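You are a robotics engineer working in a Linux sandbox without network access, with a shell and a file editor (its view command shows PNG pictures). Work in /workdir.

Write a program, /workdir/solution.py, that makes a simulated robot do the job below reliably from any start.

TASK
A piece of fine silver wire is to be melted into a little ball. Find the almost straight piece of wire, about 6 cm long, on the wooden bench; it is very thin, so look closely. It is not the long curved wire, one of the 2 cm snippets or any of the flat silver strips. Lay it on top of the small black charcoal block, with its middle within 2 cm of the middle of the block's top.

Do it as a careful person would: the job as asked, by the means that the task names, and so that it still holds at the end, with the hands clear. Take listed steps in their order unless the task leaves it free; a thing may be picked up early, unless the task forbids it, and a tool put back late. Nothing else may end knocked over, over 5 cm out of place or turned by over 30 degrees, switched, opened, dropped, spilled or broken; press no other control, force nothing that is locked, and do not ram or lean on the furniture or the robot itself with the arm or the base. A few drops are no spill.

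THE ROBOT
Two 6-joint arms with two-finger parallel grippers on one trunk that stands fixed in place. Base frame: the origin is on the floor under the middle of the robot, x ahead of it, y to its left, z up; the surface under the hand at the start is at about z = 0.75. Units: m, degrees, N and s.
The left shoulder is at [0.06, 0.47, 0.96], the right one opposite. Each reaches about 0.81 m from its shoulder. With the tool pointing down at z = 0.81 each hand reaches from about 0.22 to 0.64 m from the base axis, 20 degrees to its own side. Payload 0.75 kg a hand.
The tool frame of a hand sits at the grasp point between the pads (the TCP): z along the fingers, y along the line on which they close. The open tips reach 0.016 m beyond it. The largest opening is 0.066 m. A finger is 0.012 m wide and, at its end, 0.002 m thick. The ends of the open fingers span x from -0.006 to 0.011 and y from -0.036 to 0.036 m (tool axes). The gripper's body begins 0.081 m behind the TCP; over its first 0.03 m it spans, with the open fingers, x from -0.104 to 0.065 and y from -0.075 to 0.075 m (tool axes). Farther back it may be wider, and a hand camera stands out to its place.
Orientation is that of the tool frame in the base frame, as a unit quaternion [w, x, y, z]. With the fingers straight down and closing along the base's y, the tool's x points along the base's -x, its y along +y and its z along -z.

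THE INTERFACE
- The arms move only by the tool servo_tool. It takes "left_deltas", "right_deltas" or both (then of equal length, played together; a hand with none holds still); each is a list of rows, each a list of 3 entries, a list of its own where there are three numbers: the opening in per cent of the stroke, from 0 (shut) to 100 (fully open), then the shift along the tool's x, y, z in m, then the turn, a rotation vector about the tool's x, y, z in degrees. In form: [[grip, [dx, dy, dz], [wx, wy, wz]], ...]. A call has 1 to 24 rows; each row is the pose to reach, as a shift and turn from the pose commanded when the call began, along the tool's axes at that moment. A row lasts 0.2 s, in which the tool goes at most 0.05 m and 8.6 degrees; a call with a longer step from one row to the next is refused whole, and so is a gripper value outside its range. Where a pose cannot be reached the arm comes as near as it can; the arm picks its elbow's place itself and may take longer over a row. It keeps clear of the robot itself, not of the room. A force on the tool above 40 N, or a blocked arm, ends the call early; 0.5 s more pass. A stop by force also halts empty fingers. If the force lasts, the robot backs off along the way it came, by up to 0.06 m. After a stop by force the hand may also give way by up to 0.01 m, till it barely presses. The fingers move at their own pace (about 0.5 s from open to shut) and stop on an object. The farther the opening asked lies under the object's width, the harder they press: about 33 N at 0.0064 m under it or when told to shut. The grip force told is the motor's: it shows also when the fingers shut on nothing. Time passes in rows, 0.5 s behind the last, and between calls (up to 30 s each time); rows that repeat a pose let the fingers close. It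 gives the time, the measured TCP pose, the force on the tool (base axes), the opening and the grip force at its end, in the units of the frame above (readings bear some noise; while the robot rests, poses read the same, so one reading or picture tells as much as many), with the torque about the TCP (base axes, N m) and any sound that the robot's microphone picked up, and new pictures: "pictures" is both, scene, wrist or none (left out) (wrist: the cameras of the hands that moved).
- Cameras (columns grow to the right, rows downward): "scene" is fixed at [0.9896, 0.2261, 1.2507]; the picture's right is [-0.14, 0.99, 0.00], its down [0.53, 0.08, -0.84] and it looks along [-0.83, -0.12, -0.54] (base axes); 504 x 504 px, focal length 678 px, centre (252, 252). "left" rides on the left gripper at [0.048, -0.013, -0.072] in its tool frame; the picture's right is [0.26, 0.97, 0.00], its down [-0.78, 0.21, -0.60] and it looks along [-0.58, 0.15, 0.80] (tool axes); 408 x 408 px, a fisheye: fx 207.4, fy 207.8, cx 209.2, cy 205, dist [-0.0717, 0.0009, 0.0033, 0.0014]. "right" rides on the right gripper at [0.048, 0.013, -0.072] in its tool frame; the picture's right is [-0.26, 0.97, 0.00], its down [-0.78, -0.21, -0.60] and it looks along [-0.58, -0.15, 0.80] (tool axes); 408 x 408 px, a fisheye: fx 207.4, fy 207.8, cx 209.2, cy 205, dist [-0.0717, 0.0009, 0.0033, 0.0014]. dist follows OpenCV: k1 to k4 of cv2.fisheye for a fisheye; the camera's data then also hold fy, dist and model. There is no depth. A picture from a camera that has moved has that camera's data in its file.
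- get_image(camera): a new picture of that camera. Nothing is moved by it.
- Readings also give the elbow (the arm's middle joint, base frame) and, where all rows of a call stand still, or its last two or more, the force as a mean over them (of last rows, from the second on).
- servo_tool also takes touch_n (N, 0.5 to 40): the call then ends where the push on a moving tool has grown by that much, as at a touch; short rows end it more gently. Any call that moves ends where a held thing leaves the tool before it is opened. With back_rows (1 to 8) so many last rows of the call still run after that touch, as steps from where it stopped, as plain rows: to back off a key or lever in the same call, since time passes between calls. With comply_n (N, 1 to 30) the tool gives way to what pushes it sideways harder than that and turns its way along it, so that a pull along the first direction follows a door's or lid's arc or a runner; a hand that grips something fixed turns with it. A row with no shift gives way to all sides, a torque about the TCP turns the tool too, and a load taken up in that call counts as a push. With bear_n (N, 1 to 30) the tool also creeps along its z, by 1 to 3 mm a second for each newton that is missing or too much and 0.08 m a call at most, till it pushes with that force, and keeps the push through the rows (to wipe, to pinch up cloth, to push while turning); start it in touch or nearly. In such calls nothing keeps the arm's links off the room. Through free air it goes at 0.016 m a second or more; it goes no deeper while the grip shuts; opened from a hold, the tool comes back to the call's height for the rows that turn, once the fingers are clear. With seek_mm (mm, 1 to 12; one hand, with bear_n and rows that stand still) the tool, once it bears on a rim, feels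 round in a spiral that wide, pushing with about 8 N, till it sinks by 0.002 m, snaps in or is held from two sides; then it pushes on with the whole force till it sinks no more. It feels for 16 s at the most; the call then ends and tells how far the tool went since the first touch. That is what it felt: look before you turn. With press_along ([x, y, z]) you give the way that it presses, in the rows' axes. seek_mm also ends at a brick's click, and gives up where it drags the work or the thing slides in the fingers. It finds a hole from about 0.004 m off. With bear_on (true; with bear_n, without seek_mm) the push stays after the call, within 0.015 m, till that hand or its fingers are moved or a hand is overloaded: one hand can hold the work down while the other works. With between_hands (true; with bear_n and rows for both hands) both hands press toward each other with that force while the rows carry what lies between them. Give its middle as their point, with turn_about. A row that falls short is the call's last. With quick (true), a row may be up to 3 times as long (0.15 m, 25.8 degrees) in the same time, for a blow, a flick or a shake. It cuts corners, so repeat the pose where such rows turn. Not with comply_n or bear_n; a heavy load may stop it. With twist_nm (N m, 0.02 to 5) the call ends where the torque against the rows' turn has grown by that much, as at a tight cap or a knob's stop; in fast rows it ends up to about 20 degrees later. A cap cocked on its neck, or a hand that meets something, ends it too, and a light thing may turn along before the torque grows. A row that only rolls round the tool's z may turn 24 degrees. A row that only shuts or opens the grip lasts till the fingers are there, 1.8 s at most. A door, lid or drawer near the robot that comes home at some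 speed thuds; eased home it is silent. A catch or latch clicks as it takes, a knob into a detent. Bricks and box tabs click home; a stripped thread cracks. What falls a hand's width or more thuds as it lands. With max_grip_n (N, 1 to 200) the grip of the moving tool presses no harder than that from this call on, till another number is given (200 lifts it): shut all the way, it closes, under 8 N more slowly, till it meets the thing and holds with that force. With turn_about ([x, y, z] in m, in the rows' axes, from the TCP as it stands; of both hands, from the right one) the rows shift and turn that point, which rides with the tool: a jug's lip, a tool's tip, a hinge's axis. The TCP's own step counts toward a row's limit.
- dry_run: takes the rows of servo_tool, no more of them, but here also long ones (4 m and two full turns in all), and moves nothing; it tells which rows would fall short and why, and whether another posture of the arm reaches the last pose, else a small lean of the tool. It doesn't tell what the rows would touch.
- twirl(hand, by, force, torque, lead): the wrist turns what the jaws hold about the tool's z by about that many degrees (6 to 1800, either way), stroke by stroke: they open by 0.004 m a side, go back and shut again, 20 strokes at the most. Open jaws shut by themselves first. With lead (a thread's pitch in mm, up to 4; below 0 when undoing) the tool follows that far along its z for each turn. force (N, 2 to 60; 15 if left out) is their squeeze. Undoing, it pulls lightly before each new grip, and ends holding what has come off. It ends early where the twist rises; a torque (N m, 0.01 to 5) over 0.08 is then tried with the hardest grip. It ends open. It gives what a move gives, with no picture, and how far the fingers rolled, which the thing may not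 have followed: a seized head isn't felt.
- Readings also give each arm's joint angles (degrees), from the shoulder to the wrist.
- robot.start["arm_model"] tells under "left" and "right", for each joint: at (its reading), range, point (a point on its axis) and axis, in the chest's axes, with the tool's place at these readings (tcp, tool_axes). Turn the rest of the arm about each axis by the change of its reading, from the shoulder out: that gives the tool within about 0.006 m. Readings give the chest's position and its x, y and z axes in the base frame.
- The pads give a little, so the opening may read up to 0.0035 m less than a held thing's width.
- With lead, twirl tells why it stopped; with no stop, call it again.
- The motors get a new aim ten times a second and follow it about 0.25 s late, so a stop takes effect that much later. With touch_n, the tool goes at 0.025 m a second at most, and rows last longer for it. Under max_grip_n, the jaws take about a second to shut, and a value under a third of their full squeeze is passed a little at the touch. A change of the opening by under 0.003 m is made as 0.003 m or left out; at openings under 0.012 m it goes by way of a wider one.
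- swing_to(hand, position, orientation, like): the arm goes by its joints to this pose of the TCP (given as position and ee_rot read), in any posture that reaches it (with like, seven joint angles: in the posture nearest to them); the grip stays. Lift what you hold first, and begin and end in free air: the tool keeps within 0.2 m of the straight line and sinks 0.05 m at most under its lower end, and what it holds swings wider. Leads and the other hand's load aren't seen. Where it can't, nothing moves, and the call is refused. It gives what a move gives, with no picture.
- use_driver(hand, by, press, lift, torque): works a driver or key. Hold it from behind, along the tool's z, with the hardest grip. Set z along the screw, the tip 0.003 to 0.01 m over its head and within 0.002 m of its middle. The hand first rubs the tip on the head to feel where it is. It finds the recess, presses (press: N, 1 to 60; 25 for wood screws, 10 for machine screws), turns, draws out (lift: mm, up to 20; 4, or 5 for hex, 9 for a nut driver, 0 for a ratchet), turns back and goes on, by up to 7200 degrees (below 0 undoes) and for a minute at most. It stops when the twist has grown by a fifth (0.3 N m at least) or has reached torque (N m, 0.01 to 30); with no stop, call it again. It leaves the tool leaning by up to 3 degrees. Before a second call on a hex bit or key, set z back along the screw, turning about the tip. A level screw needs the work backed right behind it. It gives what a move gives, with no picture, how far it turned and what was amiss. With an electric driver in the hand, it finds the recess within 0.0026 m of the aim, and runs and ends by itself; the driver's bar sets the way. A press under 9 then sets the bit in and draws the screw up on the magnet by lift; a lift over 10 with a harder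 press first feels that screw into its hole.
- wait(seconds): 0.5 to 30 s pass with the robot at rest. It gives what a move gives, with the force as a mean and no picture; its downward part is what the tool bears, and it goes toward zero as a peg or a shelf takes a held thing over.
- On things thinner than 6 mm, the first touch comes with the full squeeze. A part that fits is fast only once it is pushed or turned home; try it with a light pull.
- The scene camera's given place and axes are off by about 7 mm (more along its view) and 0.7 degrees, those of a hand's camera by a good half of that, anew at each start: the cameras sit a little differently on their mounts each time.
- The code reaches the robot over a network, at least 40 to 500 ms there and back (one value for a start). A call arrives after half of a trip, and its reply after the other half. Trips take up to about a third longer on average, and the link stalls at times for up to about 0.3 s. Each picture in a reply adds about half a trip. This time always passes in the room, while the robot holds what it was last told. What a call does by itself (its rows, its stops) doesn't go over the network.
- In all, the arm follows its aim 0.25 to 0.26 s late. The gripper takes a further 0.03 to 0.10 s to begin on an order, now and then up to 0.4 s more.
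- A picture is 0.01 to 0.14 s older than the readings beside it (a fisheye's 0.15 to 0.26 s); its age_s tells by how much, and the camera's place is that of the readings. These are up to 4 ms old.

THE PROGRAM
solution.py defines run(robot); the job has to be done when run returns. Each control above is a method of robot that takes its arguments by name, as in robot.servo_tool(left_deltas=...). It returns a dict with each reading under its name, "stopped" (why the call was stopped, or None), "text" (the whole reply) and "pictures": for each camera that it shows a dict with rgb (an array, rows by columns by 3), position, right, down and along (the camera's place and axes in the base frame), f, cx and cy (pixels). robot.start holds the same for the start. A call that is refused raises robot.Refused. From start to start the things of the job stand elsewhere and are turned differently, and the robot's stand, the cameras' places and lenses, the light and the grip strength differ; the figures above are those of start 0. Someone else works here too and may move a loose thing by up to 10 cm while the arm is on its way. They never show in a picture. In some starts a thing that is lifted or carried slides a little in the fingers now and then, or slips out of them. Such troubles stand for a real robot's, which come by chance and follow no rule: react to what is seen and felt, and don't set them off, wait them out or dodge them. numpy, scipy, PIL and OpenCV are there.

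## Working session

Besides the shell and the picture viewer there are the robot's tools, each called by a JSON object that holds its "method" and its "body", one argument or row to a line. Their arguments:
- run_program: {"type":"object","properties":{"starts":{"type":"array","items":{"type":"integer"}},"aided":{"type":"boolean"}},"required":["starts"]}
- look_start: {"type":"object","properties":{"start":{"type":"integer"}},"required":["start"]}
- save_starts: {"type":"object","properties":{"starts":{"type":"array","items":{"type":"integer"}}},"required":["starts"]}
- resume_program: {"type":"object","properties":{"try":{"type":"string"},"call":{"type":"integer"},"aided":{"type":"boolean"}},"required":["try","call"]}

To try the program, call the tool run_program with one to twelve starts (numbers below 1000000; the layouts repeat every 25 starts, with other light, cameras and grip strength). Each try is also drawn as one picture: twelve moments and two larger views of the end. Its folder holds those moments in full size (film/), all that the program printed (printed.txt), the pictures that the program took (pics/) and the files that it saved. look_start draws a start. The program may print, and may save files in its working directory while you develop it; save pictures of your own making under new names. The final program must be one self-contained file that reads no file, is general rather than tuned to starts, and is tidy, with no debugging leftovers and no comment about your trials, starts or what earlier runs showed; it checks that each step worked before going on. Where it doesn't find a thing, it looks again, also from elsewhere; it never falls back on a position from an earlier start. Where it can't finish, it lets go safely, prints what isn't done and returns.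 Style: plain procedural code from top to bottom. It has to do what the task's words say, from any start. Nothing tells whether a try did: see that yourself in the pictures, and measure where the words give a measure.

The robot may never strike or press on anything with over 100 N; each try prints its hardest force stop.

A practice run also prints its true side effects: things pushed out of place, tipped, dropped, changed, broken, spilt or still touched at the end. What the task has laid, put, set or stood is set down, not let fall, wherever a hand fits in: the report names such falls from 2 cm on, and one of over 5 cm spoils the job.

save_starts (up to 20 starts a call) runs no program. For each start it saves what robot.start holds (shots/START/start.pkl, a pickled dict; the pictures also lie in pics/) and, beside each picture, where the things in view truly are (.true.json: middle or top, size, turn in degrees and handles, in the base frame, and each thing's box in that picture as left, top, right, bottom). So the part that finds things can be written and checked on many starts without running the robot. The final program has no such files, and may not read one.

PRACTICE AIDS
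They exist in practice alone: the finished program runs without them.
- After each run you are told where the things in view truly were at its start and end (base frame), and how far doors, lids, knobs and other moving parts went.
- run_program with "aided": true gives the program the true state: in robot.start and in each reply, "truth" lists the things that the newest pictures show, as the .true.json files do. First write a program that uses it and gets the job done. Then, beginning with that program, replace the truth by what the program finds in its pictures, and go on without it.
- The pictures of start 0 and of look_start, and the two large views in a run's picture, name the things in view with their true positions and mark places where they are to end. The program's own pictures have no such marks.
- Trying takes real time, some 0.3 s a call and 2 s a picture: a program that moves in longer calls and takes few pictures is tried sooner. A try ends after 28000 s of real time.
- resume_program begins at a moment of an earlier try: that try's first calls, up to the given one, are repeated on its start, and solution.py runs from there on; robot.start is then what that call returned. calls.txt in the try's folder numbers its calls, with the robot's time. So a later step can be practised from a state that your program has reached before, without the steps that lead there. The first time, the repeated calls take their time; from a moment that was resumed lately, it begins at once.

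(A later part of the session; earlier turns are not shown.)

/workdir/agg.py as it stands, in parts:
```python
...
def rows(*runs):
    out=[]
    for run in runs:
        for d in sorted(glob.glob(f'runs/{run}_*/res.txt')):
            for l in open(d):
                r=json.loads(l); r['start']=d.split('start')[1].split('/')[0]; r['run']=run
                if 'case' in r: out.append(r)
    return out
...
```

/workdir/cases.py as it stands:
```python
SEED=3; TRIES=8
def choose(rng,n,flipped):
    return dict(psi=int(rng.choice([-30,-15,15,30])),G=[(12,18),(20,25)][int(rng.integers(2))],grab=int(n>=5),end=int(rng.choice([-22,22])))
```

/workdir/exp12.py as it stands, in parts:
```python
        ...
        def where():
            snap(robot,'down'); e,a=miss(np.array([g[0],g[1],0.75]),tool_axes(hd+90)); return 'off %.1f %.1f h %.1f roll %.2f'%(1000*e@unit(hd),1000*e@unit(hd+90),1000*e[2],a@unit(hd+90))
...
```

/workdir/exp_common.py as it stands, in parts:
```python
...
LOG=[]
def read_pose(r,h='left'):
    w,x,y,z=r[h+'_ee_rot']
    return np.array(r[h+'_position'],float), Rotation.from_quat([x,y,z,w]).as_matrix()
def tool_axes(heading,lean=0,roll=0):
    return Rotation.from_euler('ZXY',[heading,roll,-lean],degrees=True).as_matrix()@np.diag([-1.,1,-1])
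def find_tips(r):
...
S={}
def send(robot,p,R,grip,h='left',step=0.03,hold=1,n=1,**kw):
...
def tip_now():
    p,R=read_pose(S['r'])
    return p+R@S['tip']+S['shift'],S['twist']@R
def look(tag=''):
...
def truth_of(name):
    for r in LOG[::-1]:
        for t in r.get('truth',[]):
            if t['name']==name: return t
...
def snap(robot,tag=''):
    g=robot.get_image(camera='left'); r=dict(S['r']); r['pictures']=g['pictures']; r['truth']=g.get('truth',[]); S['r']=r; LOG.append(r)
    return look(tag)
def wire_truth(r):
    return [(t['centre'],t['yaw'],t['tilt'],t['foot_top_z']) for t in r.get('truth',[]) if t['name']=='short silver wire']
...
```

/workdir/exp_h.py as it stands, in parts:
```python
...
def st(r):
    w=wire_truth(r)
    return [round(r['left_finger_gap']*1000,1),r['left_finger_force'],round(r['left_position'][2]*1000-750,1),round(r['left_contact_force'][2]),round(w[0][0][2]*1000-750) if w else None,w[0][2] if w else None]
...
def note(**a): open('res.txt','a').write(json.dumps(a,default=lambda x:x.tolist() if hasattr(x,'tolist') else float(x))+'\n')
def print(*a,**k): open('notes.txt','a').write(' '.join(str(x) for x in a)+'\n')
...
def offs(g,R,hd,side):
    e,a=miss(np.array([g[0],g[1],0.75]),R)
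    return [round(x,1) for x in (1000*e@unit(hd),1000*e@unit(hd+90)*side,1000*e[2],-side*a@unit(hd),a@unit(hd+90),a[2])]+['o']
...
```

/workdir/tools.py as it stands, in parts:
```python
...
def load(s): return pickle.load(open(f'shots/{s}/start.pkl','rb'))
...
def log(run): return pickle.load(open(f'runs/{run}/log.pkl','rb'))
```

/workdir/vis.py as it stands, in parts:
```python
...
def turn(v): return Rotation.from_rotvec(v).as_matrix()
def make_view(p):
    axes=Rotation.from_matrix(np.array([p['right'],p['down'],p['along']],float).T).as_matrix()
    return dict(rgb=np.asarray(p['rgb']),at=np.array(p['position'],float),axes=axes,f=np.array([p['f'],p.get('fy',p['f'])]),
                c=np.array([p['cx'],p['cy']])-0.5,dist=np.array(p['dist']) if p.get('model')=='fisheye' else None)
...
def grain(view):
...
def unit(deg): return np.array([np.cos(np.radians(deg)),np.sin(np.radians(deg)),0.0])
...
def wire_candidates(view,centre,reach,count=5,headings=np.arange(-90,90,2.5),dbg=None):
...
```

```bash
cd /workdir; python3 agg.py 028 -v; cat runs/028*/notes.txt | grep -v settle | sort | uniq -c | head
```

```text
27 psi30 G[20,25] gra0 end22  t0 |la 13.1/0 z19.6 F9 w1 t5 |of -1.0 -1.1 2.1 0.2 -0.3 0.1 |ro 16.8/0 z19.4 F7 w2 t75 |fr 17.0/0 z23.5 F-9 w0 t0 |fr 17.0/0 z23.9 F-9 w0 t0 
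27 psi-30 G[20,25] gra0 end22  t0 |la 13.1/1 z19.5 F8 w0 t1 |of 2.3 2.0 1.6 -0.1 -0.2 -0.0 |ro 16.3/0 z19.3 F6 w2 t69 |fr 16.1/0 z23.3 F-9 w0 t0 |fr 16.1/0 z24.4 F-9 w0 t0 
27 psi15 G[20,25] gra0 end22  t0 |la 13.1/0 z19.2 F8 w0 t1 |of 0.8 0.6 1.5 -0.6 -0.4 -0.1 |ro 16.1/0 z19.1 F8 w0 t3 |fr 16.1/0 z25.9 F-8 w0 t0 |fr 16.1/0 z26.0 F-9 w0 t0 
27 psi-30 G[12,18] gra0 end-22  t0 |la 8.5/1 z19.6 F8 w0 t1 |of -0.2 0.9 1.8 0.1 0.2 -0.1 |ro 11.7/0 z19.4 F8 w0 t2 |fr 11.5/0 z22.6 F-10 w0 t0 |fr 11.5/0 z23.1 F-9 w0 t0 
27 psi-15 G[12,18] gra0 end-22  t0 |la 7.1/0 z19.2 F8 w0 t0 |of -0.6 0.5 1.4 0.0 -0.1 0.1 |ro 12.2/0 z19.3 F6 w2 t113 |fr 12.2/0 z22.5 F-9 w2 t117 |fr 12.2/0 z22.9 F-8 w0 t180 
27 psi-15 G[20,25] gra1 end-22  t180 |la 13.1/0 z19.3 F7 w0 t177 |of -0.3 0.9 1.4 0.2 0.1 -0.1 |ro 15.6/0 z19.2 F9 w1 t165 |gr 0.0/20 z18.6 F11 w0 t180 |of -0.6 -5.2 0.7 -0.0 -1.3 -0.7 
27 psi30 G[20,25] gra1 end22  t180 |la 13.1/1 z19.7 F8 w0 t177 |of -0.8 0.7 1.8 -0.2 0.4 -0.2 |ro 16.1/0 z19.7 F7 w1 t165 |gr 0.0/20 z19.1 F7 w4 t66 |of -1.6 1.3 1.2 2.1 3.0 0.1 
27 psi30 G[12,18] gra1 end-22  t64 |la 7.8/0 z19.4 F7 w2 t68 |of -1.3 1.7 1.6 -0.5 0.3 -0.1 |ro 11.5/0 z19.3 F7 w2 t66 |gr 0.0/20 z19.0 F7 w2 t70 |of 0.7 -2.0 1.2 1.2 3.7 0.1 
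3 psi-30 G[20,25] gra0 end22  t0 |la 13.1/0 z17.1 F6 w0 t1 |of 1.9 1.0 2.1 0.0 -0.4 0.1 |ro 16.0/0 z16.9 F1 w0 t0 |fr 16.0/0 z18.9 F-5 w0 t0 |fr 16.0/0 z19.7 F-5 w0 t0 
3 psi15 G[20,25] gra0 end22  t0 |la 12.9/0 z16.9 F6 w0 t3 |of 0.7 -0.0 1.7 -0.2 -0.3 0.0 |ro 16.9/0 z17.0 F-1 w0 t0 |fr 16.9/0 z19.4 F-9 w0 t0 |fr 16.9/0 z19.5 F-8 w0 t0 
3 psi30 G[12,18] gra0 end22  t0 |la 7.8/0 z17.0 F7 w0 t1 |of -1.0 -0.8 2.1 0.2 0.3 0.2 |ro 11.8/0 z17.1 F0 w0 t0 |fr 11.8/0 z17.2 F-8 w0 t0 |fr 11.8/0 z17.4 F-8 w0 t0 
3 psi30 G[12,18] gra0 end22  t0 |la 7.4/0 z17.0 F8 w0 t1 |of 1.8 -0.1 1.8 -0.3 -0.4 -0.5 |ro 11.6/0 z17.1 F0 w0 t0 |fr 11.6/0 z17.2 F-8 w0 t0 |fr 11.6/0 z17.3 F-8 w0 t0 
3 psi-15 G[20,25] gra0 end-22  t0 |la 13.7/1 z16.9 F6 w0 t1 |of 1.1 0.3 1.8 0.1 -0.1 -0.2 |ro 16.5/0 z17.0 F-1 w0 t0 |fr 16.5/0 z17.5 F-7 w0 t0 |fr 16.5/0 z17.8 F-8 w0 t0 
3 psi15 G[12,18] gra1 end22  t0 |la 6.8/0 z16.8 F7 w1 t4 |of 1.3 0.7 1.9 -0.2 -0.3 0.3 |ro 12.0/0 z17.2 F-1 w0 t0 |gr 0.0/25 z17.0 F6 w0 t1 |of -2.6 -0.9 2.1 -0.2 -0.3 0.5 
3 psi-30 G[20,25] gra1 end-22  t0 |la 13.1/0 z17.0 F7 w0 t0 |of 0.3 0.4 1.7 0.0 -0.2 0.2 |ro 16.0/0 z17.1 F-1 w1 t13 |gr 0.0/26 z16.9 F8 w0 t1 |of 3.3 -3.5 1.5 0.1 -0.4 0.1 
3 psi30 G[20,25] gra1 end-22  t0 |la 12.9/0 z16.8 F7 w0 t2 |of 1.4 -1.0 1.6 -0.2 -0.1 0.1 |ro 16.9/0 z17.0 F0 w0 t0 |gr 0.0/26 z16.3 F9 w0 t180 |of 4.2 -5.2 0.9 0.1 -1.6 0.1 
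7 psi-30 G[12,18] gra0 end22  t0 |la 8.0/0 z15.8 F8 w1 t5 |of -2.5 0.2 1.7 0.0 0.3 -0.1 |ro 12.0/0 z15.8 F5 w2 t115 |fr 12.0/0 z25.7 F-8 w2 t117 |fr 12.0/0 z25.8 F-10 w0 t180 
7 psi-30 G[12,18] gra0 end22  t180 |la 8.0/0 z15.4 F8 w1 t175 |of -0.1 -0.2 1.3 0.2 -0.1 0.1 |ro 12.2/1 z15.3 F6 w2 t108 |fr 12.2/0 z27.1 F-10 w2 t116 |fr 12.2/0 z27.3 F-10 w0 t180 
7 psi-15 G[12,18] gra0 end22  t180 |la 8.3/0 z15.6 F8 w0 t176 |of -0.4 0.6 1.5 0.1 -0.1 -0.1 |ro 12.2/0 z15.5 F6 w2 t73 |fr 12.2/0 z27.2 F-8 w0 t0 |fr 12.2/0 z27.4 F-8 w0 t0 
7 psi-15 G[12,18] gra0 end-22  t0 |la 8.5/0 z15.5 F8 w1 t6 |of -1.6 -0.4 1.3 -0.1 0.4 -0.1 |ro 11.5/0 z15.3 F6 w2 t115 |fr 11.5/0 z25.0 F-9 w2 t117 |fr 11.5/0 z25.3 F-9 w0 t180 
7 psi-30 G[12,18] gra0 end-22  t180 |la 8.7/0 z15.4 F9 w1 t176 |of 0.0 0.4 1.3 0.0 0.0 0.2 |ro 11.3/0 z15.3 F12 w2 t70 |fr 11.7/0 z26.8 F-8 w2 t64 |fr 11.7/0 z26.9 F-9 w0 t0 
7 psi-30 G[20,25] gra1 end-22  t0 |la 12.9/0 z15.6 F8 w0 t3 |of -2.0 -0.4 1.3 0.1 0.1 0.1 |ro 16.8/0 z15.5 F5 w2 t115 |gr 0.0/26 z16.6 F3 w0 t180 |of 2.5 -0.1 2.2 -0.8 1.3 -0.1 
7 psi30 G[20,25] gra1 end22  t180 |la 13.1/1 z15.5 F9 w1 t175 |of -0.5 -0.5 1.4 0.0 0.2 0.1 |ro 16.1/0 z15.3 F10 w2 t66 |gr 0.0/25 z15.4 F10 w4 t98 |of -2.9 -1.1 1.3 -0.8 -0.6 0.0 
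7 psi-15 G[12,18] gra1 end22  t180 |la 8.0/0 z15.6 F8 w1 t175 |of 0.3 0.3 1.4 0.2 -0.2 0.3 |ro 11.5/0 z15.3 F10 w2 t70 |gr 0.0/26 z15.2 F14 w1 t4 |of -5.5 0.4 1.1 0.7 1.0 0.5 
psi: -15 n6 H0 L0;  -30 n8 H0 L0;  15 n3 H0 L0;  30 n7 H0 L0;
G: [12, 18] n12 H0 L0;  [20, 25] n12 H0 L0;
grab: 0 n15 H0 L0;  1 n9 H0 L0;
end: -22 n10 H0 L0;  22 n14 H0 L0;
start: 27 n8 H0 L0;  3 n8 H0 L0;  7 n8 H0 L0;
      1 look survey 336 346 shift [10.7 10.1  1.9] twist [ 0.7  2.4 -0.1] tip [0.4298 0.0609 0.9306]
      1 look survey 340 391 shift [  7.6 -27.    4.3] twist [ 0.5 -7.7 -4. ] tip [0.4272 0.0267 0.9339]
      1 look survey 360 391 shift [ 2.5 -1.7 -4.6] twist [-0.7  0.7  1.2] tip [0.4239 0.0549 0.9375]
```

```bash
cd /workdir; cat t_arm.py; python3 - <<'E'
from tools import *
s=load(0); import pprint; pprint.pprint(s['arm_model']['left'],width=160,compact=True); print([k for k in s])
E
```

```text
import tools,numpy as np
from scipy.spatial.transform import Rotation
np.set_printoptions(suppress=True,linewidth=200,precision=1)
L=tools.log('023_start7'); M=L[0]['arm_model']['left']
J=[0,1,3,4,5,6]
def pose(r):
    w,x,y,z=r['left_ee_rot']; return np.array(r['left_position']),Rotation.from_quat([x,y,z,w]).as_matrix()
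def fk(q):
    R=np.eye(3); t=np.zeros(3); A=[];P=[]
    for j in J:
        a=np.array(M['axis'][j]); p=np.array(M['point'][j]); A.append(R@a); P.append(R@p+t)
        Rj=Rotation.from_rotvec(a*np.radians(q[j]-M['at'][j])).as_matrix(); t=t+R@(p-Rj@p); R=R@Rj
    tcp=R@np.array(M['tcp'])+t
    return tcp+[0,0,0.96],np.array([np.r_[np.cross(a,tcp-p),a] for a,p in zip(A,P)]).T
rows=[]
for i,r in enumerate(L):
    if 'cmd' not in r: continue
    p,R=pose(r); tcp,Jm=fk(r['left_joint angles'])
    e=np.r_[r['cmd'][0]-p,Rotation.from_matrix(r['cmd'][1]@R.T).as_rotvec()]
    dq=np.degrees(np.linalg.solve(Jm,e)); tau=Jm.T@np.r_[r['left_contact_force'],r['left_torque']]
    rows.append((i,e,dq,tau))
    if __name__=='__main__' and (i%3==0 and i<54 or 54<=i<92 or r['stopped']): print(i,r['dp']*1000,'e',e[:3]*1000,np.degrees(e[3:]),'dq',np.round(dq,2).tolist(),'tau',np.round(tau,2).tolist(),'F',r['left_contact_force'],'z%.1f'%(p[2]*1000),'STOP'*bool(r['stopped']))
D=np.array([x[2] for x in rows[:50]]); T=np.array([x[3] for x in rows[:50]])
for j in range(6):
    f=np.polyfit(T[:,j],D[:,j],1); print(j,np.round(f,3).tolist(),'res %.3f'%np.std(D[:,j]-np.polyval(f,T[:,j])),'range %.2f %.2f'%(D[:,j].min(),D[:,j].max()))
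{'at': [22.2, 8.79, 0.0, 81.96, -0.06, 89.96, 22.06],
 'axis': [[0.0, 0.0, -1.0], [0.3779, 0.9258, 0.0], [0.0, 0.0, 0.0], [0.3779, 0.9258, 0.0], [-0.9258, 0.3779, 0.0131], [0.3779, 0.9258, 0.001],
          [0.0111, -0.0056, 0.9999]],
 'point': [[0.06, 0.47, -0.0481], [0.06, 0.47, 0.0], [0.06, 0.47, 0.0], [0.1569, 0.4304, 0.2874], [0.3421, 0.3549, 0.2848], [0.4346, 0.3171, 0.2835],
           [0.4335, 0.3177, 0.1787]],
 'range': [[-175.0, 175.0], [-104.0, 70.0], [0.0, 0.0], [2.0, 178.0], [-175.0, 175.0], [-105.0, 126.0], [-175.0, 175.0]],
 'slides': [False, False, False, False, False, False, False],
 'tcp': [0.4325, 0.3182, 0.0837],
 'tool_axes': [[-0.9999, 0.0017, 0.0103], [0.0018, 1.0, 0.0055], [-0.0103, 0.0056, -0.9999]]}
['stopped', 'text', 'clock', 'left_position', 'left_ee_rot', 'left_contact_force', 'left_torque', 'left_finger_gap', 'left_finger_force', 'left_joint angles', 'left_elbow', 'right_position', 'right_ee_rot', 'right_contact_force', 'right_torque', 'right_finger_gap', 'right_finger_force', 'right_joint angles', 'right_elbow', 'chest position', 'chest axes', 'pictures', 'arm_model']
```

```bash
cd /workdir; cat > exp_j.py <<'E'
JOINTS=[0,1,3,4,5,6]
def fk(q):
    M=S['model']; R=np.eye(3); t=np.zeros(3); A=[];P=[]
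    for j,x in zip(JOINTS,q):
        a=np.array(M['axis'][j]); a=a/np.linalg.norm(a); p=np.array(M['point'][j]); A.append(R@a); P.append(R@p+t)
        Rj=turn(a*np.radians(x-M['at'][j])); t=t+R@(p-Rj@p); R=R@Rj
    tcp=R@np.array(M['tcp'])+t
    return tcp+S['chest'],R@Rotation.from_matrix(np.array(M['tool_axes']).T).as_matrix(),np.radians(np.array([np.r_[np.cross(a,tcp-p),a] for a,p in zip(A,P)]).T)
def ik(p,R,q):
    q=np.array(q,float)
    for _ in range(12):
        p1,R1,J=fk(q); d=np.linalg.solve(J,np.r_[p-p1,Rotation.from_matrix(R@R1.T).as_rotvec()]); q+=d*min(1,20/(np.abs(d).max()+1e-9))
    return q
def joints(r=None):
    r=r or S['r']; return ik(*read_pose(r),np.array(r['left_joint angles'])[JOINTS])
def jplay(robot,rows,**kw):
    """rows of (grip, joint vector) relative to S['qc']"""
    p0,R0,_=fk(S['qc']); out=[]
    for g,q in rows:
        p,R,_=fk(q); out.append([g,list(R0.T@(p-p0)),list(Rotation.from_matrix(R0.T@R).as_rotvec(degrees=True))])
    r=robot.servo_tool(left_deltas=out,**kw); S['r']=r; LOG.append(r); S['qc']=np.array(rows[-1][1],float)
    if r['stopped']: print('STOPPED',r['stopped'][:70]); S['qc']=joints()
    return r
def jmove(robot,q,grip,step=0.03,hold=1,**kw):
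    p0,R0,_=fk(S['qc']); p,R,_=fk(q)
    n=int(max(1,np.ceil(np.linalg.norm(p-p0)/step),np.ceil(np.linalg.norm(Rotation.from_matrix(R0.T@R).as_rotvec(degrees=True))/6)))
    return jplay(robot,[(grip,S['qc']+(q-S['qc'])*min(1,(i+1)/n)) for i in range(n+hold)],**kw)
def jbegin(robot):
    r=robot.start; S['model']=r['arm_model']['left']; S['chest']=np.array(r['chest position']); S['r']=r; S['qc']=joints(r); LOG.append(r)
E
cat > exp21.py <<'E'
def trial(robot):
    jbegin(robot)
    np.set_printoptions(suppress=True,linewidth=200,precision=2)
    print('model vs read',joints()-np.array(robot.start['left_joint angles'])[JOINTS])
    for at in ([0.38,0.2,0.87],[0.45,0.08,0.87]):
        q0=ik(np.array(at),tool_axes(-66),S['qc']); jmove(robot,q0,50,hold=3)
        print('AT',q0,joints()-q0)
        for j in range(6):
            out=[]; 
            for d in (4,3.5,3,2.5,2,1,0,-2,-1.5,-1,0):
                q=q0.copy(); q[j]+=d; jmove(robot,q,50,hold=1); out.append(joints()-q0)
            out=np.array(out); print(j,out[:,j],'others',np.ptp(out,axis=0))
E
cat vis.py exp_common.py exp_h.py exp_j.py cases.py exp21.py > solution.py
```

```text
(no output)
```

{"method": "run_program", "body": {
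  "starts": [3,7]
}}

```text
start 3: the program ran to its end; ended at 156 s after 134 calls; force stops 0; side effects: none; picture: runs/029_start3/film.png
truly, at the start (base frame, m): short silver wire middle [0.345, -0.005, 0.75], turned -90.0 degrees; charcoal block middle [0.613, 0.098, 0.76], turned 179.0 degrees; silver bezel strip middle [0.328, 0.204, 0.751], turned -90.0 degrees; long silver offcut middle [0.38, 0.231, 0.75], turned -90.0 degrees; first silver bezel strip bend middle [0.336, 0.186, 0.75], turned to 0.0 degrees (shut 0.0, open 80.0); short silver offcut middle [0.394, 0.228, 0.75], turned -90.0 degrees; second silver bezel strip bend middle [0.345, 0.17, 0.75], turned to 0.0 degrees (shut 0.0, open 80.0); brass tweezers middle [0.44, 0.221, 0.755], turned 46.0 degrees; third silver bezel strip bend middle [0.352, 0.154, 0.751], turned to 0.0 degrees (shut 0.0, open 80.0); brass tweezers arm middle [0.439, 0.227, 0.755], turned to -0.0 degrees (shut 0.0, open 4.0); fourth silver bezel strip bend middle [0.358, 0.141, 0.752], turned to 0.0 degrees (shut 0.0, open 80.0); soldering pick middle [0.434, 0.177, 0.754], turned 43.0 degrees; silver star plate middle [0.464, 0.143, 0.75], turned -90.0 degrees; silver star plate middle [0.487, 0.176, 0.75], turned -90.0 degrees; torch igniter button middle [0.585, -0.075, 0.897], slid to -0.0 (shut 0.0, open 0.005); torch gas knob middle [0.585, -0.1, 0.875], turned to 0.0 degrees (shut 0.0, open 120.0)
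truly, at the end (base frame, m): short silver wire middle [0.345, -0.005, 0.75], turned -90.0 degrees; charcoal block middle [0.613, 0.098, 0.76], turned 179.0 degrees; silver star plate middle [0.47, 0.115, 0.75], turned -90.0 degrees; silver star plate middle [0.464, 0.143, 0.75], turned -90.0 degrees; soldering pick middle [0.434, 0.177, 0.754], turned 43.0 degrees; silver star plate middle [0.487, 0.176, 0.75], turned -90.0 degrees; fourth silver bezel strip bend middle [0.358, 0.141, 0.752], turned to 0.0 degrees (shut 0.0, open 80.0); third silver bezel strip bend middle [0.352, 0.154, 0.751], turned to 0.0 degrees (shut 0.0, open 80.0); brass tweezers middle [0.44, 0.221, 0.755], turned 46.0 degrees; second silver bezel strip bend middle [0.345, 0.17, 0.75], turned to 0.0 degrees (shut 0.0, open 80.0); brass tweezers arm middle [0.439, 0.227, 0.755], turned to -0.0 degrees (shut 0.0, open 4.0); first silver bezel strip bend middle [0.336, 0.186, 0.75], turned to 0.0 degrees (shut 0.0, open 80.0); short silver offcut middle [0.394, 0.228, 0.75], turned -90.0 degrees; long silver offcut middle [0.38, 0.231, 0.75], turned -90.0 degrees; silver bezel strip middle [0.328, 0.204, 0.751], turned -90.0 degrees; torch igniter button middle [0.585, -0.075, 0.897], slid to -0.0 (shut 0.0, open 0.005)
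truly, parts that move: first silver bezel strip bend turns from 0 (shut) to 80 (open) degrees: 0 at the start, 0 to 0 on the way, 0 at the end; second silver bezel strip bend turns from 0 (shut) to 80 (open) degrees: 0 at the start, 0 to 0 on the way, 0 at the end; third silver bezel strip bend turns from 0 (shut) to 80 (open) degrees: 0 at the start, 0 to 0 on the way, 0 at the end; brass tweezers arm turns from 0 (shut) to 4 (open) degrees: -0 at the start, -0 to -0 on the way, -0 at the end; fourth silver bezel strip bend turns from 0 (shut) to 80 (open) degrees: 0 at the start, 0 to 0 on the way, 0 at the end; torch igniter button slides from 0 (shut) to 5 (open) mm: -0 at the start, -0 to -0 on the way, -0 at the end; torch gas knob turns from 0 (shut) to 120 (open) degrees: 0 at the start, 0 to 0 on the way, 0 at the end; third hand arm turns from -25 (shut) to 50 (open) degrees: 0 at the start, 0 to 0 on the way, 0 at the end

start 7: the program ran to its end; ended at 140 s after 134 calls; force stops 0; side effects: none; picture: runs/029_start7/film.png
truly, at the start (base frame, m): short silver wire middle [0.337, 0.201, 0.75], turned -90.0 degrees; charcoal block middle [0.495, 0.158, 0.76], turned 25.0 degrees; soldering block middle [0.409, 0.556, 0.786], turned -69.0 degrees; third hand jaw middle [0.58, 0.439, 0.826], turned to -0.0 degrees (shut 0.0, open 10.0); long silver offcut middle [0.38, 0.331, 0.75], turned -90.0 degrees; short silver offcut middle [0.394, 0.328, 0.75], turned -90.0 degrees; brass tweezers arm middle [0.439, 0.327, 0.755], turned to -0.0 degrees (shut 0.0, open 4.0); brass tweezers middle [0.44, 0.321, 0.755], turned 46.0 degrees; soldering board middle [0.451, 0.565, 0.771], turned -90.0 degrees; third hand arm middle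 [0.59, 0.401, 0.818], turned to 0.0 degrees (shut -25.0, open 50.0); silver bezel strip middle [0.328, 0.304, 0.751], turned -90.0 degrees; wire rack middle [0.443, 0.576, 0.757], turned -90.0 degrees; first silver bezel strip bend middle [0.336, 0.286, 0.75], turned to 0.0 degrees (shut 0.0, open 80.0); soldering pick middle [0.434, 0.277, 0.754], turned 43.0 degrees; third hand swivel middle [0.61, 0.371, 0.818], turned to 0.0 degrees (shut -80.0, open 80.0); second silver bezel strip bend middle [0.345, 0.27, 0.75], turned to 0.0 degrees (shut 0.0, open 80.0)
truly, at the end (base frame, m): short silver wire middle [0.337, 0.201, 0.75], turned -90.0 degrees; charcoal block middle [0.495, 0.158, 0.76], turned 25.0 degrees; torch igniter button middle [0.585, 0.025, 0.897], slid to -0.0 (shut 0.0, open 0.005); thin silver offcut middle [0.447, 0.186, 0.75], turned -90.0 degrees; butane blowtorch middle [0.585, 0.041, 0.821], turned -90.0 degrees; torch gas knob middle [0.585, 0.0, 0.875], turned to 0.0 degrees (shut 0.0, open 120.0); silver star plate middle [0.47, 0.215, 0.75], turned -90.0 degrees; silver star plate middle [0.464, 0.243, 0.75], turned -90.0 degrees; soldering pick middle [0.434, 0.277, 0.754], turned 43.0 degrees; narrow silver ring middle [0.515, -0.08, 0.756], turned -90.0 degrees; fourth silver bezel strip bend middle [0.358, 0.241, 0.752], turned to 0.0 degrees (shut 0.0, open 80.0); silver star plate middle [0.487, 0.276, 0.75], turned -90.0 degrees; wide silver ring middle [0.56, -0.08, 0.76], turned -90.0 degrees; third silver bezel strip bend middle [0.352, 0.254, 0.751], turned to 0.0 degrees (shut 0.0, open 80.0); blackened silver ring middle [0.51, -0.112, 0.757], turned -90.0 degrees; second silver bezel strip bend middle [0.345, 0.27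, 0.75], turned to 0.0 degrees (shut 0.0, open 80.0)
truly, parts that move: third hand jaw turns from 0 (shut) to 10 (open) degrees: -0 at the start, -0 to -0 on the way, -0 at the end; brass tweezers arm turns from 0 (shut) to 4 (open) degrees: -0 at the start, -0 to -0 on the way, -0 at the end; third hand arm turns from -25 (shut) to 50 (open) degrees: 0 at the start, 0 to 0 on the way, 0 at the end; first silver bezel strip bend turns from 0 (shut) to 80 (open) degrees: 0 at the start, 0 to 0 on the way, 0 at the end; third hand swivel turns from -80 (shut) to 80 (open) degrees: 0 at the start, 0 to 0 on the way, 0 at the end; second silver bezel strip bend turns from 0 (shut) to 80 (open) degrees: 0 at the start, 0 to 0 on the way, 0 at the end; fourth silver bezel strip bend turns from 0 (shut) to 80 (open) degrees: 0 at the start, 0 to 0 on the way, 0 at the end; third silver bezel strip bend turns from 0 (shut) to 80 (open) degrees: 0 at the start, 0 to 0 on the way, 0 at the end
```

```bash
cd /workdir; cat runs/029*/notes.txt
```

```text
model vs read [ 0.06 -0.12  0.11 -0.02 -0.06  0.01]
AT [ 40.16  20.21 100.04  -0.03  59.78 -25.88] [-0.17 -0.38  0.29  0.02  0.21 -0.19]
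0 [ 3.75  3.47  2.91  2.48  2.06  1.01 -0.   -1.95 -1.9  -1.08 -0.21] others [5.71 0.16 0.31 0.4  0.21 0.62]
1 [ 3.46  3.45  3.47  3.53  3.45  2.4   1.49 -0.53 -0.5  -0.5  -0.5 ] others [0.09 4.06 0.23 0.38 0.3  0.56]
2 [ 3.82  3.7   3.64  2.66  2.29  1.52  0.54 -1.76 -1.87 -1.49 -0.65] others [0.15 0.12 5.69 0.44 0.51 0.38]
3 [ 3.76  3.76  2.99  2.47  2.21  1.28  0.36 -1.92 -1.92 -1.23 -0.05] others [0.16 0.23 0.2  5.68 0.23 0.42]
4 [ 3.87  4.11  3.65  3.05  2.71  1.51  0.51 -1.29 -1.33 -1.13 -0.04] others [0.06 0.16 0.24 0.33 5.44 0.35]
5 [ 3.78  3.68  3.31  2.69  2.15  1.15  0.24 -2.11 -1.94 -0.84 -0.09] others [0.09 0.18 0.43 0.28 0.47 5.89]
AT [ 45.    45.88  54.93  -0.02  79.23 -21.04] [-0.37 -0.68  0.84 -0.02 -0.27 -0.12]
0 [ 3.5   3.45  2.93  2.55  2.09  1.1   0.13 -1.82 -1.66 -1.13 -0.13] others [5.32 0.44 0.73 0.11 0.5  0.41]
1 [3.98 4.04 3.96 4.06 4.01 3.77 2.74 0.83 0.72 0.71 0.73] others [0.12 3.34 0.52 0.31 0.64 0.23]
2 [ 3.49  3.69  3.23  2.43  1.72  1.07  0.09 -1.74 -1.93 -1.51 -0.56] others [0.09 0.18 5.62 0.26 0.55 0.15]
3 [ 3.78  3.43  3.05  2.57  2.09  0.92  0.07 -1.78 -1.78 -1.18 -0.24] others [0.07 0.17 0.46 5.56 0.59 0.25]
4 [ 4.36  4.21  3.65  3.57  2.94  1.6   0.63 -1.05 -1.35 -0.96 -0.35] others [0.09 0.13 0.64 0.35 5.72 0.17]
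5 [ 3.72  3.72  3.43  2.47  2.38  1.36  0.41 -1.7  -1.7  -1.1   0.03] others [0.09 0.09 0.86 0.33 1.02 5.42]
model vs read [ 0.05  0.01  0.06 -0.03 -0.03 -0.  ]
AT [ 40.17  20.23 100.03  -0.02  59.79 -25.87] [-0.25 -0.45  0.48 -0.36  0.24  0.27]
0 [ 3.9   3.6   3.12  2.46  2.08  1.22  0.23 -1.76 -1.61 -1.32 -0.01] others [5.66 0.13 0.35 0.42 0.33 0.73]
1 [ 3.36  3.38  3.4   3.37  3.42  2.72  1.87 -0.24 -0.25 -0.29 -0.27] others [0.06 3.71 0.28 0.22 0.31 0.43]
2 [ 3.73  3.71  3.48  2.91  2.43  1.48  0.35 -1.61 -1.68 -1.57 -0.5 ] others [0.11 0.11 5.4  0.29 0.22 0.27]
3 [ 3.26  3.01  2.61  2.08  1.82  0.52 -0.13 -2.32 -2.03 -2.04 -0.93] others [0.1  0.16 0.25 5.58 0.48 0.32]
4 [ 3.87  3.71  3.23  2.89  2.41  1.09  0.41 -1.31 -1.32 -0.77 -0.37] others [0.09 0.14 0.18 0.19 5.19 0.24]
5 [ 4.09  3.78  3.5   2.99  2.52  1.55  0.56 -1.75 -1.03 -0.99  0.03] others [0.06 0.13 0.16 0.39 0.58 5.83]
AT [ 45.01  45.91  54.89  -0.01  79.25 -21.03] [-0.12  0.    0.06 -0.43  0.15 -0.05]
0 [ 3.92  3.73  3.09  2.59  2.02  1.02  0.04 -1.89 -1.68 -1.05 -0.07] others [5.81 0.17 0.64 0.27 0.47 0.5 ]
1 [3.83 3.78 3.8  3.79 3.82 3.73 2.75 0.65 0.69 0.54 0.65] others [0.16 3.28 0.48 0.4  0.53 0.28]
2 [ 3.37  3.44  3.11  1.99  1.32  0.88 -0.33 -2.12 -2.09 -1.55 -1.24] others [0.05 0.28 5.56 0.19 0.77 0.11]
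3 [ 3.05  3.05  2.73  2.18  1.54  0.72 -0.22 -2.49 -2.01 -1.66 -0.93] others [0.06 0.2  0.45 5.53 0.41 0.26]
4 [ 3.8   3.57  3.05  2.9   2.64  1.6   1.1  -0.93 -1.19 -0.68  0.18] others [0.04 0.19 0.38 0.24 4.99 0.05]
5 [ 4.1   3.68  3.47  2.97  2.49  1.54  0.46 -1.59 -1.23 -1.04 -0.24] others [0.06 0.1  0.42 0.19 0.68 5.69]
```

```bash
cd /workdir; python3 - <<'E'
from tools import *
L=log('029_start3')
for r in L[1:36]: print(r['left_joint angles'],r['left_position'],r['left_ee_rot'],r['left_contact_force'])
E
```

```text
[40.0, 19.9, 0.0, 100.3, 0.0, 60.0, -26.0] [0.3793, 0.2021, 0.8715] [-0.001, 0.545, 0.839, 0.0] [-6.8, 6.2, 1.4]
[43.9, 19.9, 0.0, 100.3, 0.1, 60.0, -26.0] [0.3601, 0.1805, 0.8716] [-0.001, 0.573, 0.82, -0.001] [-5.0, 5.2, 3.8]
[43.7, 19.9, 0.0, 100.2, 0.1, 59.9, -26.1] [0.3619, 0.1816, 0.8714] [-0.001, 0.571, 0.821, -0.001] [-6.2, 4.8, 3.0]
[43.1, 19.9, 0.0, 100.2, 0.1, 59.9, -26.2] [0.365, 0.1844, 0.8717] [0.0, 0.568, 0.823, -0.001] [-7.4, 6.1, 0.9]
[42.6, 19.9, 0.0, 100.2, -0.1, 59.9, -26.0] [0.3677, 0.1873, 0.8716] [0.001, 0.564, 0.826, 0.001] [-5.7, 5.4, 1.4]
[42.2, 19.9, 0.0, 100.1, -0.1, 59.9, -26.0] [0.3699, 0.1894, 0.8718] [0.0, 0.561, 0.828, 0.001] [-6.4, 5.3, 0.8]
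[41.2, 19.9, 0.0, 100.1, 0.0, 59.9, -26.1] [0.3745, 0.1946, 0.8717] [0.001, 0.553, 0.833, -0.001] [-2.1, 0.2, 0.9]
[40.2, 20.0, 0.0, 100.1, 0.1, 59.9, -26.1] [0.3795, 0.2, 0.8716] [0.001, 0.546, 0.838, -0.001] [-8.0, 4.8, 0.3]
[38.2, 20.0, 0.0, 100.1, 0.2, 59.9, -26.1] [0.3884, 0.2106, 0.8718] [0.001, 0.531, 0.847, -0.002] [-2.8, 1.3, 1.5]
[38.3, 20.0, 0.0, 100.0, 0.2, 59.9, -26.1] [0.3883, 0.2102, 0.8717] [0.001, 0.531, 0.847, -0.002] [-10.3, 8.6, -2.0]
[39.1, 20.0, 0.0, 100.0, -0.1, 59.9, -25.6] [0.385, 0.2062, 0.872] [0.001, 0.535, 0.845, 0.0] [-4.0, 3.3, 1.3]
[39.9, 20.0, 0.0, 100.0, 0.0, 59.9, -25.8] [0.3811, 0.2011, 0.8718] [0.001, 0.542, 0.841, 0.0] [-4.0, 4.6, 0.1]
[40.1, 23.7, 0.0, 100.0, 0.0, 60.0, -25.8] [0.3753, 0.2043, 0.8452] [-0.031, 0.543, 0.839, 0.003] [-8.1, 7.5, 1.1]
[40.1, 23.7, 0.0, 99.9, 0.1, 60.0, -25.8] [0.375, 0.2042, 0.8451] [-0.031, 0.543, 0.839, 0.003] [-4.7, 3.4, -1.3]
[40.1, 23.7, 0.0, 99.9, -0.1, 60.1, -25.7] [0.3755, 0.2045, 0.8453] [-0.031, 0.543, 0.839, 0.005] [-5.8, 5.5, -3.9]
[40.1, 23.7, 0.0, 99.9, -0.2, 60.1, -25.7] [0.3757, 0.2047, 0.8455] [-0.032, 0.544, 0.838, 0.006] [2.3, -0.5, -3.4]
[40.1, 23.7, 0.0, 99.8, 0.0, 60.1, -26.0] [0.3754, 0.2041, 0.8457] [-0.031, 0.545, 0.838, 0.004] [2.8, -2.7, -6.7]
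[40.1, 22.7, 0.0, 99.8, 0.0, 60.1, -26.0] [0.377, 0.2028, 0.8533] [-0.022, 0.545, 0.838, 0.002] [7.6, -7.6, -6.4]
[40.1, 21.7, 0.0, 99.8, 0.0, 60.1, -26.1] [0.3783, 0.202, 0.8597] [-0.014, 0.545, 0.838, 0.002] [3.0, -4.6, -7.7]
[40.0, 19.8, 0.0, 99.8, -0.2, 60.1, -26.2] [0.3815, 0.2004, 0.8745] [0.004, 0.547, 0.837, 0.001] [9.1, -8.0, -3.4]
[40.0, 19.7, 0.0, 99.8, 0.1, 59.9, -26.2] [0.3815, 0.1992, 0.8747] [0.005, 0.545, 0.838, -0.001] [0.8, -0.6, -4.8]
[40.1, 19.7, 0.0, 99.8, -0.1, 59.9, -26.0] [0.3815, 0.1992, 0.8748] [0.005, 0.545, 0.838, 0.0] [2.8, -0.9, -0.7]
[40.1, 19.7, 0.0, 99.8, -0.1, 59.9, -26.0] [0.3815, 0.1992, 0.8748] [0.005, 0.545, 0.838, 0.0] [-2.8, 4.3, 3.4]
[40.2, 19.7, 0.0, 103.8, -0.1, 60.0, -26.0] [0.3622, 0.215, 0.8573] [-0.029, 0.546, 0.837, 0.005] [5.4, -2.3, 2.5]
[40.2, 19.7, 0.0, 103.8, 0.0, 60.0, -25.8] [0.3618, 0.2149, 0.8571] [-0.031, 0.544, 0.838, 0.004] [-4.1, 4.7, 0.0]
[40.1, 19.7, 0.0, 103.6, 0.1, 60.0, -26.0] [0.3626, 0.2143, 0.8577] [-0.029, 0.545, 0.838, 0.002] [-9.9, 7.4, -1.2]
[40.2, 19.7, 0.0, 102.7, -0.1, 60.1, -25.9] [0.367, 0.2109, 0.8616] [-0.022, 0.545, 0.838, 0.003] [-10.0, 9.5, -1.4]
[40.2, 19.8, 0.0, 102.3, 0.1, 60.1, -26.0] [0.3685, 0.209, 0.8631] [-0.019, 0.545, 0.838, 0.001] [-10.7, 9.0, 0.3]
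[40.2, 19.8, 0.0, 101.6, 0.0, 60.1, -26.0] [0.3722, 0.2064, 0.8664] [-0.013, 0.545, 0.838, 0.001] [-10.1, 8.4, 0.0]
[40.2, 19.8, 0.0, 100.4, -0.2, 60.1, -25.9] [0.3774, 0.2021, 0.8714] [-0.002, 0.545, 0.838, 0.002] [-8.1, 7.7, -0.2]
[40.2, 19.8, 0.0, 98.2, -0.1, 60.2, -25.9] [0.3874, 0.1934, 0.8817] [0.016, 0.545, 0.838, -0.001] [-11.4, 9.2, -2.5]
[40.2, 19.8, 0.0, 98.1, -0.1, 60.4, -25.9] [0.3873, 0.1934, 0.882] [0.015, 0.545, 0.838, -0.001] [-6.5, 5.4, -1.7]
[40.2, 19.8, 0.0, 98.5, -0.1, 60.2, -25.9] [0.3864, 0.1943, 0.88] [0.014, 0.545, 0.838, -0.001] [3.3, -2.6, 4.2]
[40.2, 19.8, 0.0, 99.4, -0.1, 60.2, -25.9] [0.3824, 0.1979, 0.8761] [0.006, 0.545, 0.838, 0.001] [3.9, -1.9, 5.5]
[40.2, 19.9, 0.0, 99.4, 3.7, 60.2, -25.7] [0.3747, 0.1889, 0.8759] [0.002, 0.53, 0.848, -0.029] [-3.3, 4.1, 1.0]
```

```bash
cd /workdir; cat >> exp_j.py <<'E'
BAND=np.array([0.3,2.4,0.7,0.5,0.7,0.5])
E1=np.eye(6)[1]
def aim(tip,R):
    Rr=S['twist'].T@R; return ik(np.array(tip)-S['shift']-Rr@S['tip'],Rr,S['qc'])
def jgo(robot,goal,grip,dead=0.12,**kw):
    q=joints(); e=goal-q; way=np.sign(e); move=np.abs(e)>dead*np.array([0.5,1,1,1.5,1.5,3])
    cmd=np.where(move,goal+S['sag']+way*BAND/2,S['qc'])
    r=jmove(robot,cmd,grip,**kw); q1=joints()
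    went=move&((q1-q)*way>0.3); short=move&~went
    S['sag']=np.where(went|short,S['sag']+np.where(went,0.8,0.7)*(goal-q1),S['sag'])
    return r
def jsettle(robot,tip,R,grip,up=0,tol=0.0007,ztol=0.002,atol=0.8,n=6,**kw):
    for i in range(n):
        goal=aim(tip,R)-up*E1; jgo(robot,goal,grip,**kw)
        p,Rg,_=fk(goal); p1,R1=read_pose(S['r']); e=p1+R1@S['tip']-p-Rg@S['tip']; a=Rotation.from_matrix(R1@Rg.T).as_rotvec(degrees=True)
        if abs(e@R[:,1])<tol and np.linalg.norm(e[:2])<3*tol and abs(e[2])<ztol and np.abs(a).max()<atol: break
    print('settle',i+1,np.round(e*1000,1),np.round(a,1),np.round(S['sag'],1))
def start_up(robot):
    jbegin(robot); S['sag']=np.array([0,-0.9,0,0,-0.2,0.]); S['cmd','right']=read_pose(robot.start,'right')
    S['tip']=np.array([0.009,0,0.015]); S['shift']=np.zeros(3); S['twist']=np.eye(3)
    send(robot,[0.3,-0.38,1.05],tool_axes(0),100,h='right',step=0.045)
    r=jmove(robot,ik(np.array([0.3,0.45,1.05]),tool_axes(0),S['qc']),100,step=0.04,pictures='scene')
    S['scene']=make_view(r['pictures']['scene']); S['ref']=grain(S['scene'])
    r=jmove(robot,aim([0.42,0.05,0.93],tool_axes(-45,10)),100,hold=3,pictures='wrist'); t=find_tips(r); S['corner']=t[0]; S['tip']=t[0]-[0.005,0,0]; look('survey'); S['off']=0
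    return np.random.default_rng(int(S['scene']['rgb'].sum())+SEED)
def locate(robot,lean=0):
    t=truth_of('short silver wire'); c=np.array(t['centre'],float); flipped=t['tilt']>90
    hd=(t['yaw']+(-23.5 if flipped else 23.5)+150)%180-150
    at=c+S['off']
    jgo(robot,aim([at[0],at[1],0.80],tool_axes(hd,lean)),60)
    jgo(robot,aim([at[0],at[1],0.78],tool_axes(hd,lean)),60); v=snap(robot,'hover')
    w=wire_candidates(v,at,0.055,1,hd+np.arange(-8,9,1.))[0]
    if w['score']<0.3 or np.linalg.norm(w['at']-at)>0.035: note(end='no wire'); return
    S['off']=w['at']-c; w['tilt']=t['tilt']
    return w
def rise(robot,dz,grip,**kw):
    t,R=tip_now(); return jgo(robot,aim(t+[0,0,dz],R),grip,dead=0.3,**kw)
def finish(robot,out,g,R):
    wt=wire_truth(S['r']); held=bool(wt and wt[0][0][2]>0.757)
    if held:
        r=robot.wait(seconds=3); S['r']=dict(S['r'],**r); out['wait']=st(r)
        jgo(robot,aim([g[0],g[1],0.757],R),0,step=0.005); jmove(robot,S['qc']+E1*1.1,0,step=0.003)
        r=jmove(robot,S['qc'],9,hold=1); out['open']=st(r)
        r=rise(robot,0.03,9,step=0.01)
    r=jmove(robot,S['qc'],60,hold=0)
    if not wire_truth(r):
        r=robot.get_image(camera='left'); LOG.append(r)
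    lost=not wire_truth(r) or wire_truth(r)[0][0][2]<0.7
    note(held=held,lost=bool(lost),**out)
    for x in LOG[40:-3]: x.pop('pictures',None)
    return lost
E
cat > exp22.py <<'E'
def trial(robot):
    rng=start_up(robot)
    for n in range(TRIES):
        w=locate(robot)
        if w is None: return
        case=choose(rng,n,w['tilt']>90); at,hd,s=w['at'],w['heading'],w['side']
        e=np.sign(case['end']); psi=-s*e*case['psi']; G0,G1=12,18; h=hd+psi; R=tool_axes(h)
        g=at+s*0.005*unit(h+90)+e*case['at']/1000*unit(hd); g[2]=0.7515
        jsettle(robot,g,R,G0,up=1.6,tol=0.002,step=0.01); snap(robot,'low')
        jsettle(robot,g,R,G0,up=0.55,step=0.005)
        q=S['qc'].copy(); q[1]=aim(g,R)[1]+S['sag'][1]+BAND[1]/2+case['press']
        r=jmove(robot,q,G0,step=0.004,hold=2); out=dict(case=case,tilt=w['tilt'],side=s,land=st(r),off=offs(g,R,hd,s))
        r=jmove(robot,q,G1,hold=0); out['roll']=st(r)
        end=at+case['end']/1000*unit(hd)-s*0.0006*unit(hd+90); end[2]=0.751
        goal=aim(end,tool_axes(hd)); way=np.sign(goal-joints()); way[1]=1
        qe=goal+S['sag']+way*BAND/2+E1*case['press']
        qu=q-E1*case['pulse']
        rows={'a':[(G1,qu),(G1,qe),(0,qe)],'b':[(G1,qu),(G1,qe+(qe-q)*0.25+E1*1.5),(0,qe)],'c':[(G1,qu),(G1,qe-E1*2),(G1,qe),(0,qe)]}[case['plan']]
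        r=jplay(robot,rows,quick=True); out['grab']=st(r); out['off2']=offs(end,tool_axes(hd),hd,s)
        r=rise(robot,0.03,0,step=0.01); out['up']=st(r)
        if finish(robot,out,end,tool_axes(hd)): return
E
cat > cases.py <<'E'
SEED=3; TRIES=10
def choose(rng,n,flipped):
    return dict(psi=15,at=0,end=int(rng.choice([-19,19])),press=float(rng.choice([0.5,1.0])),pulse=float(rng.choice([6,8])),plan=str(rng.choice(['a','b','c'])))
E
cat vis.py exp_common.py exp_h.py exp_j.py cases.py exp22.py > solution.py
```

```text
(no output)
```

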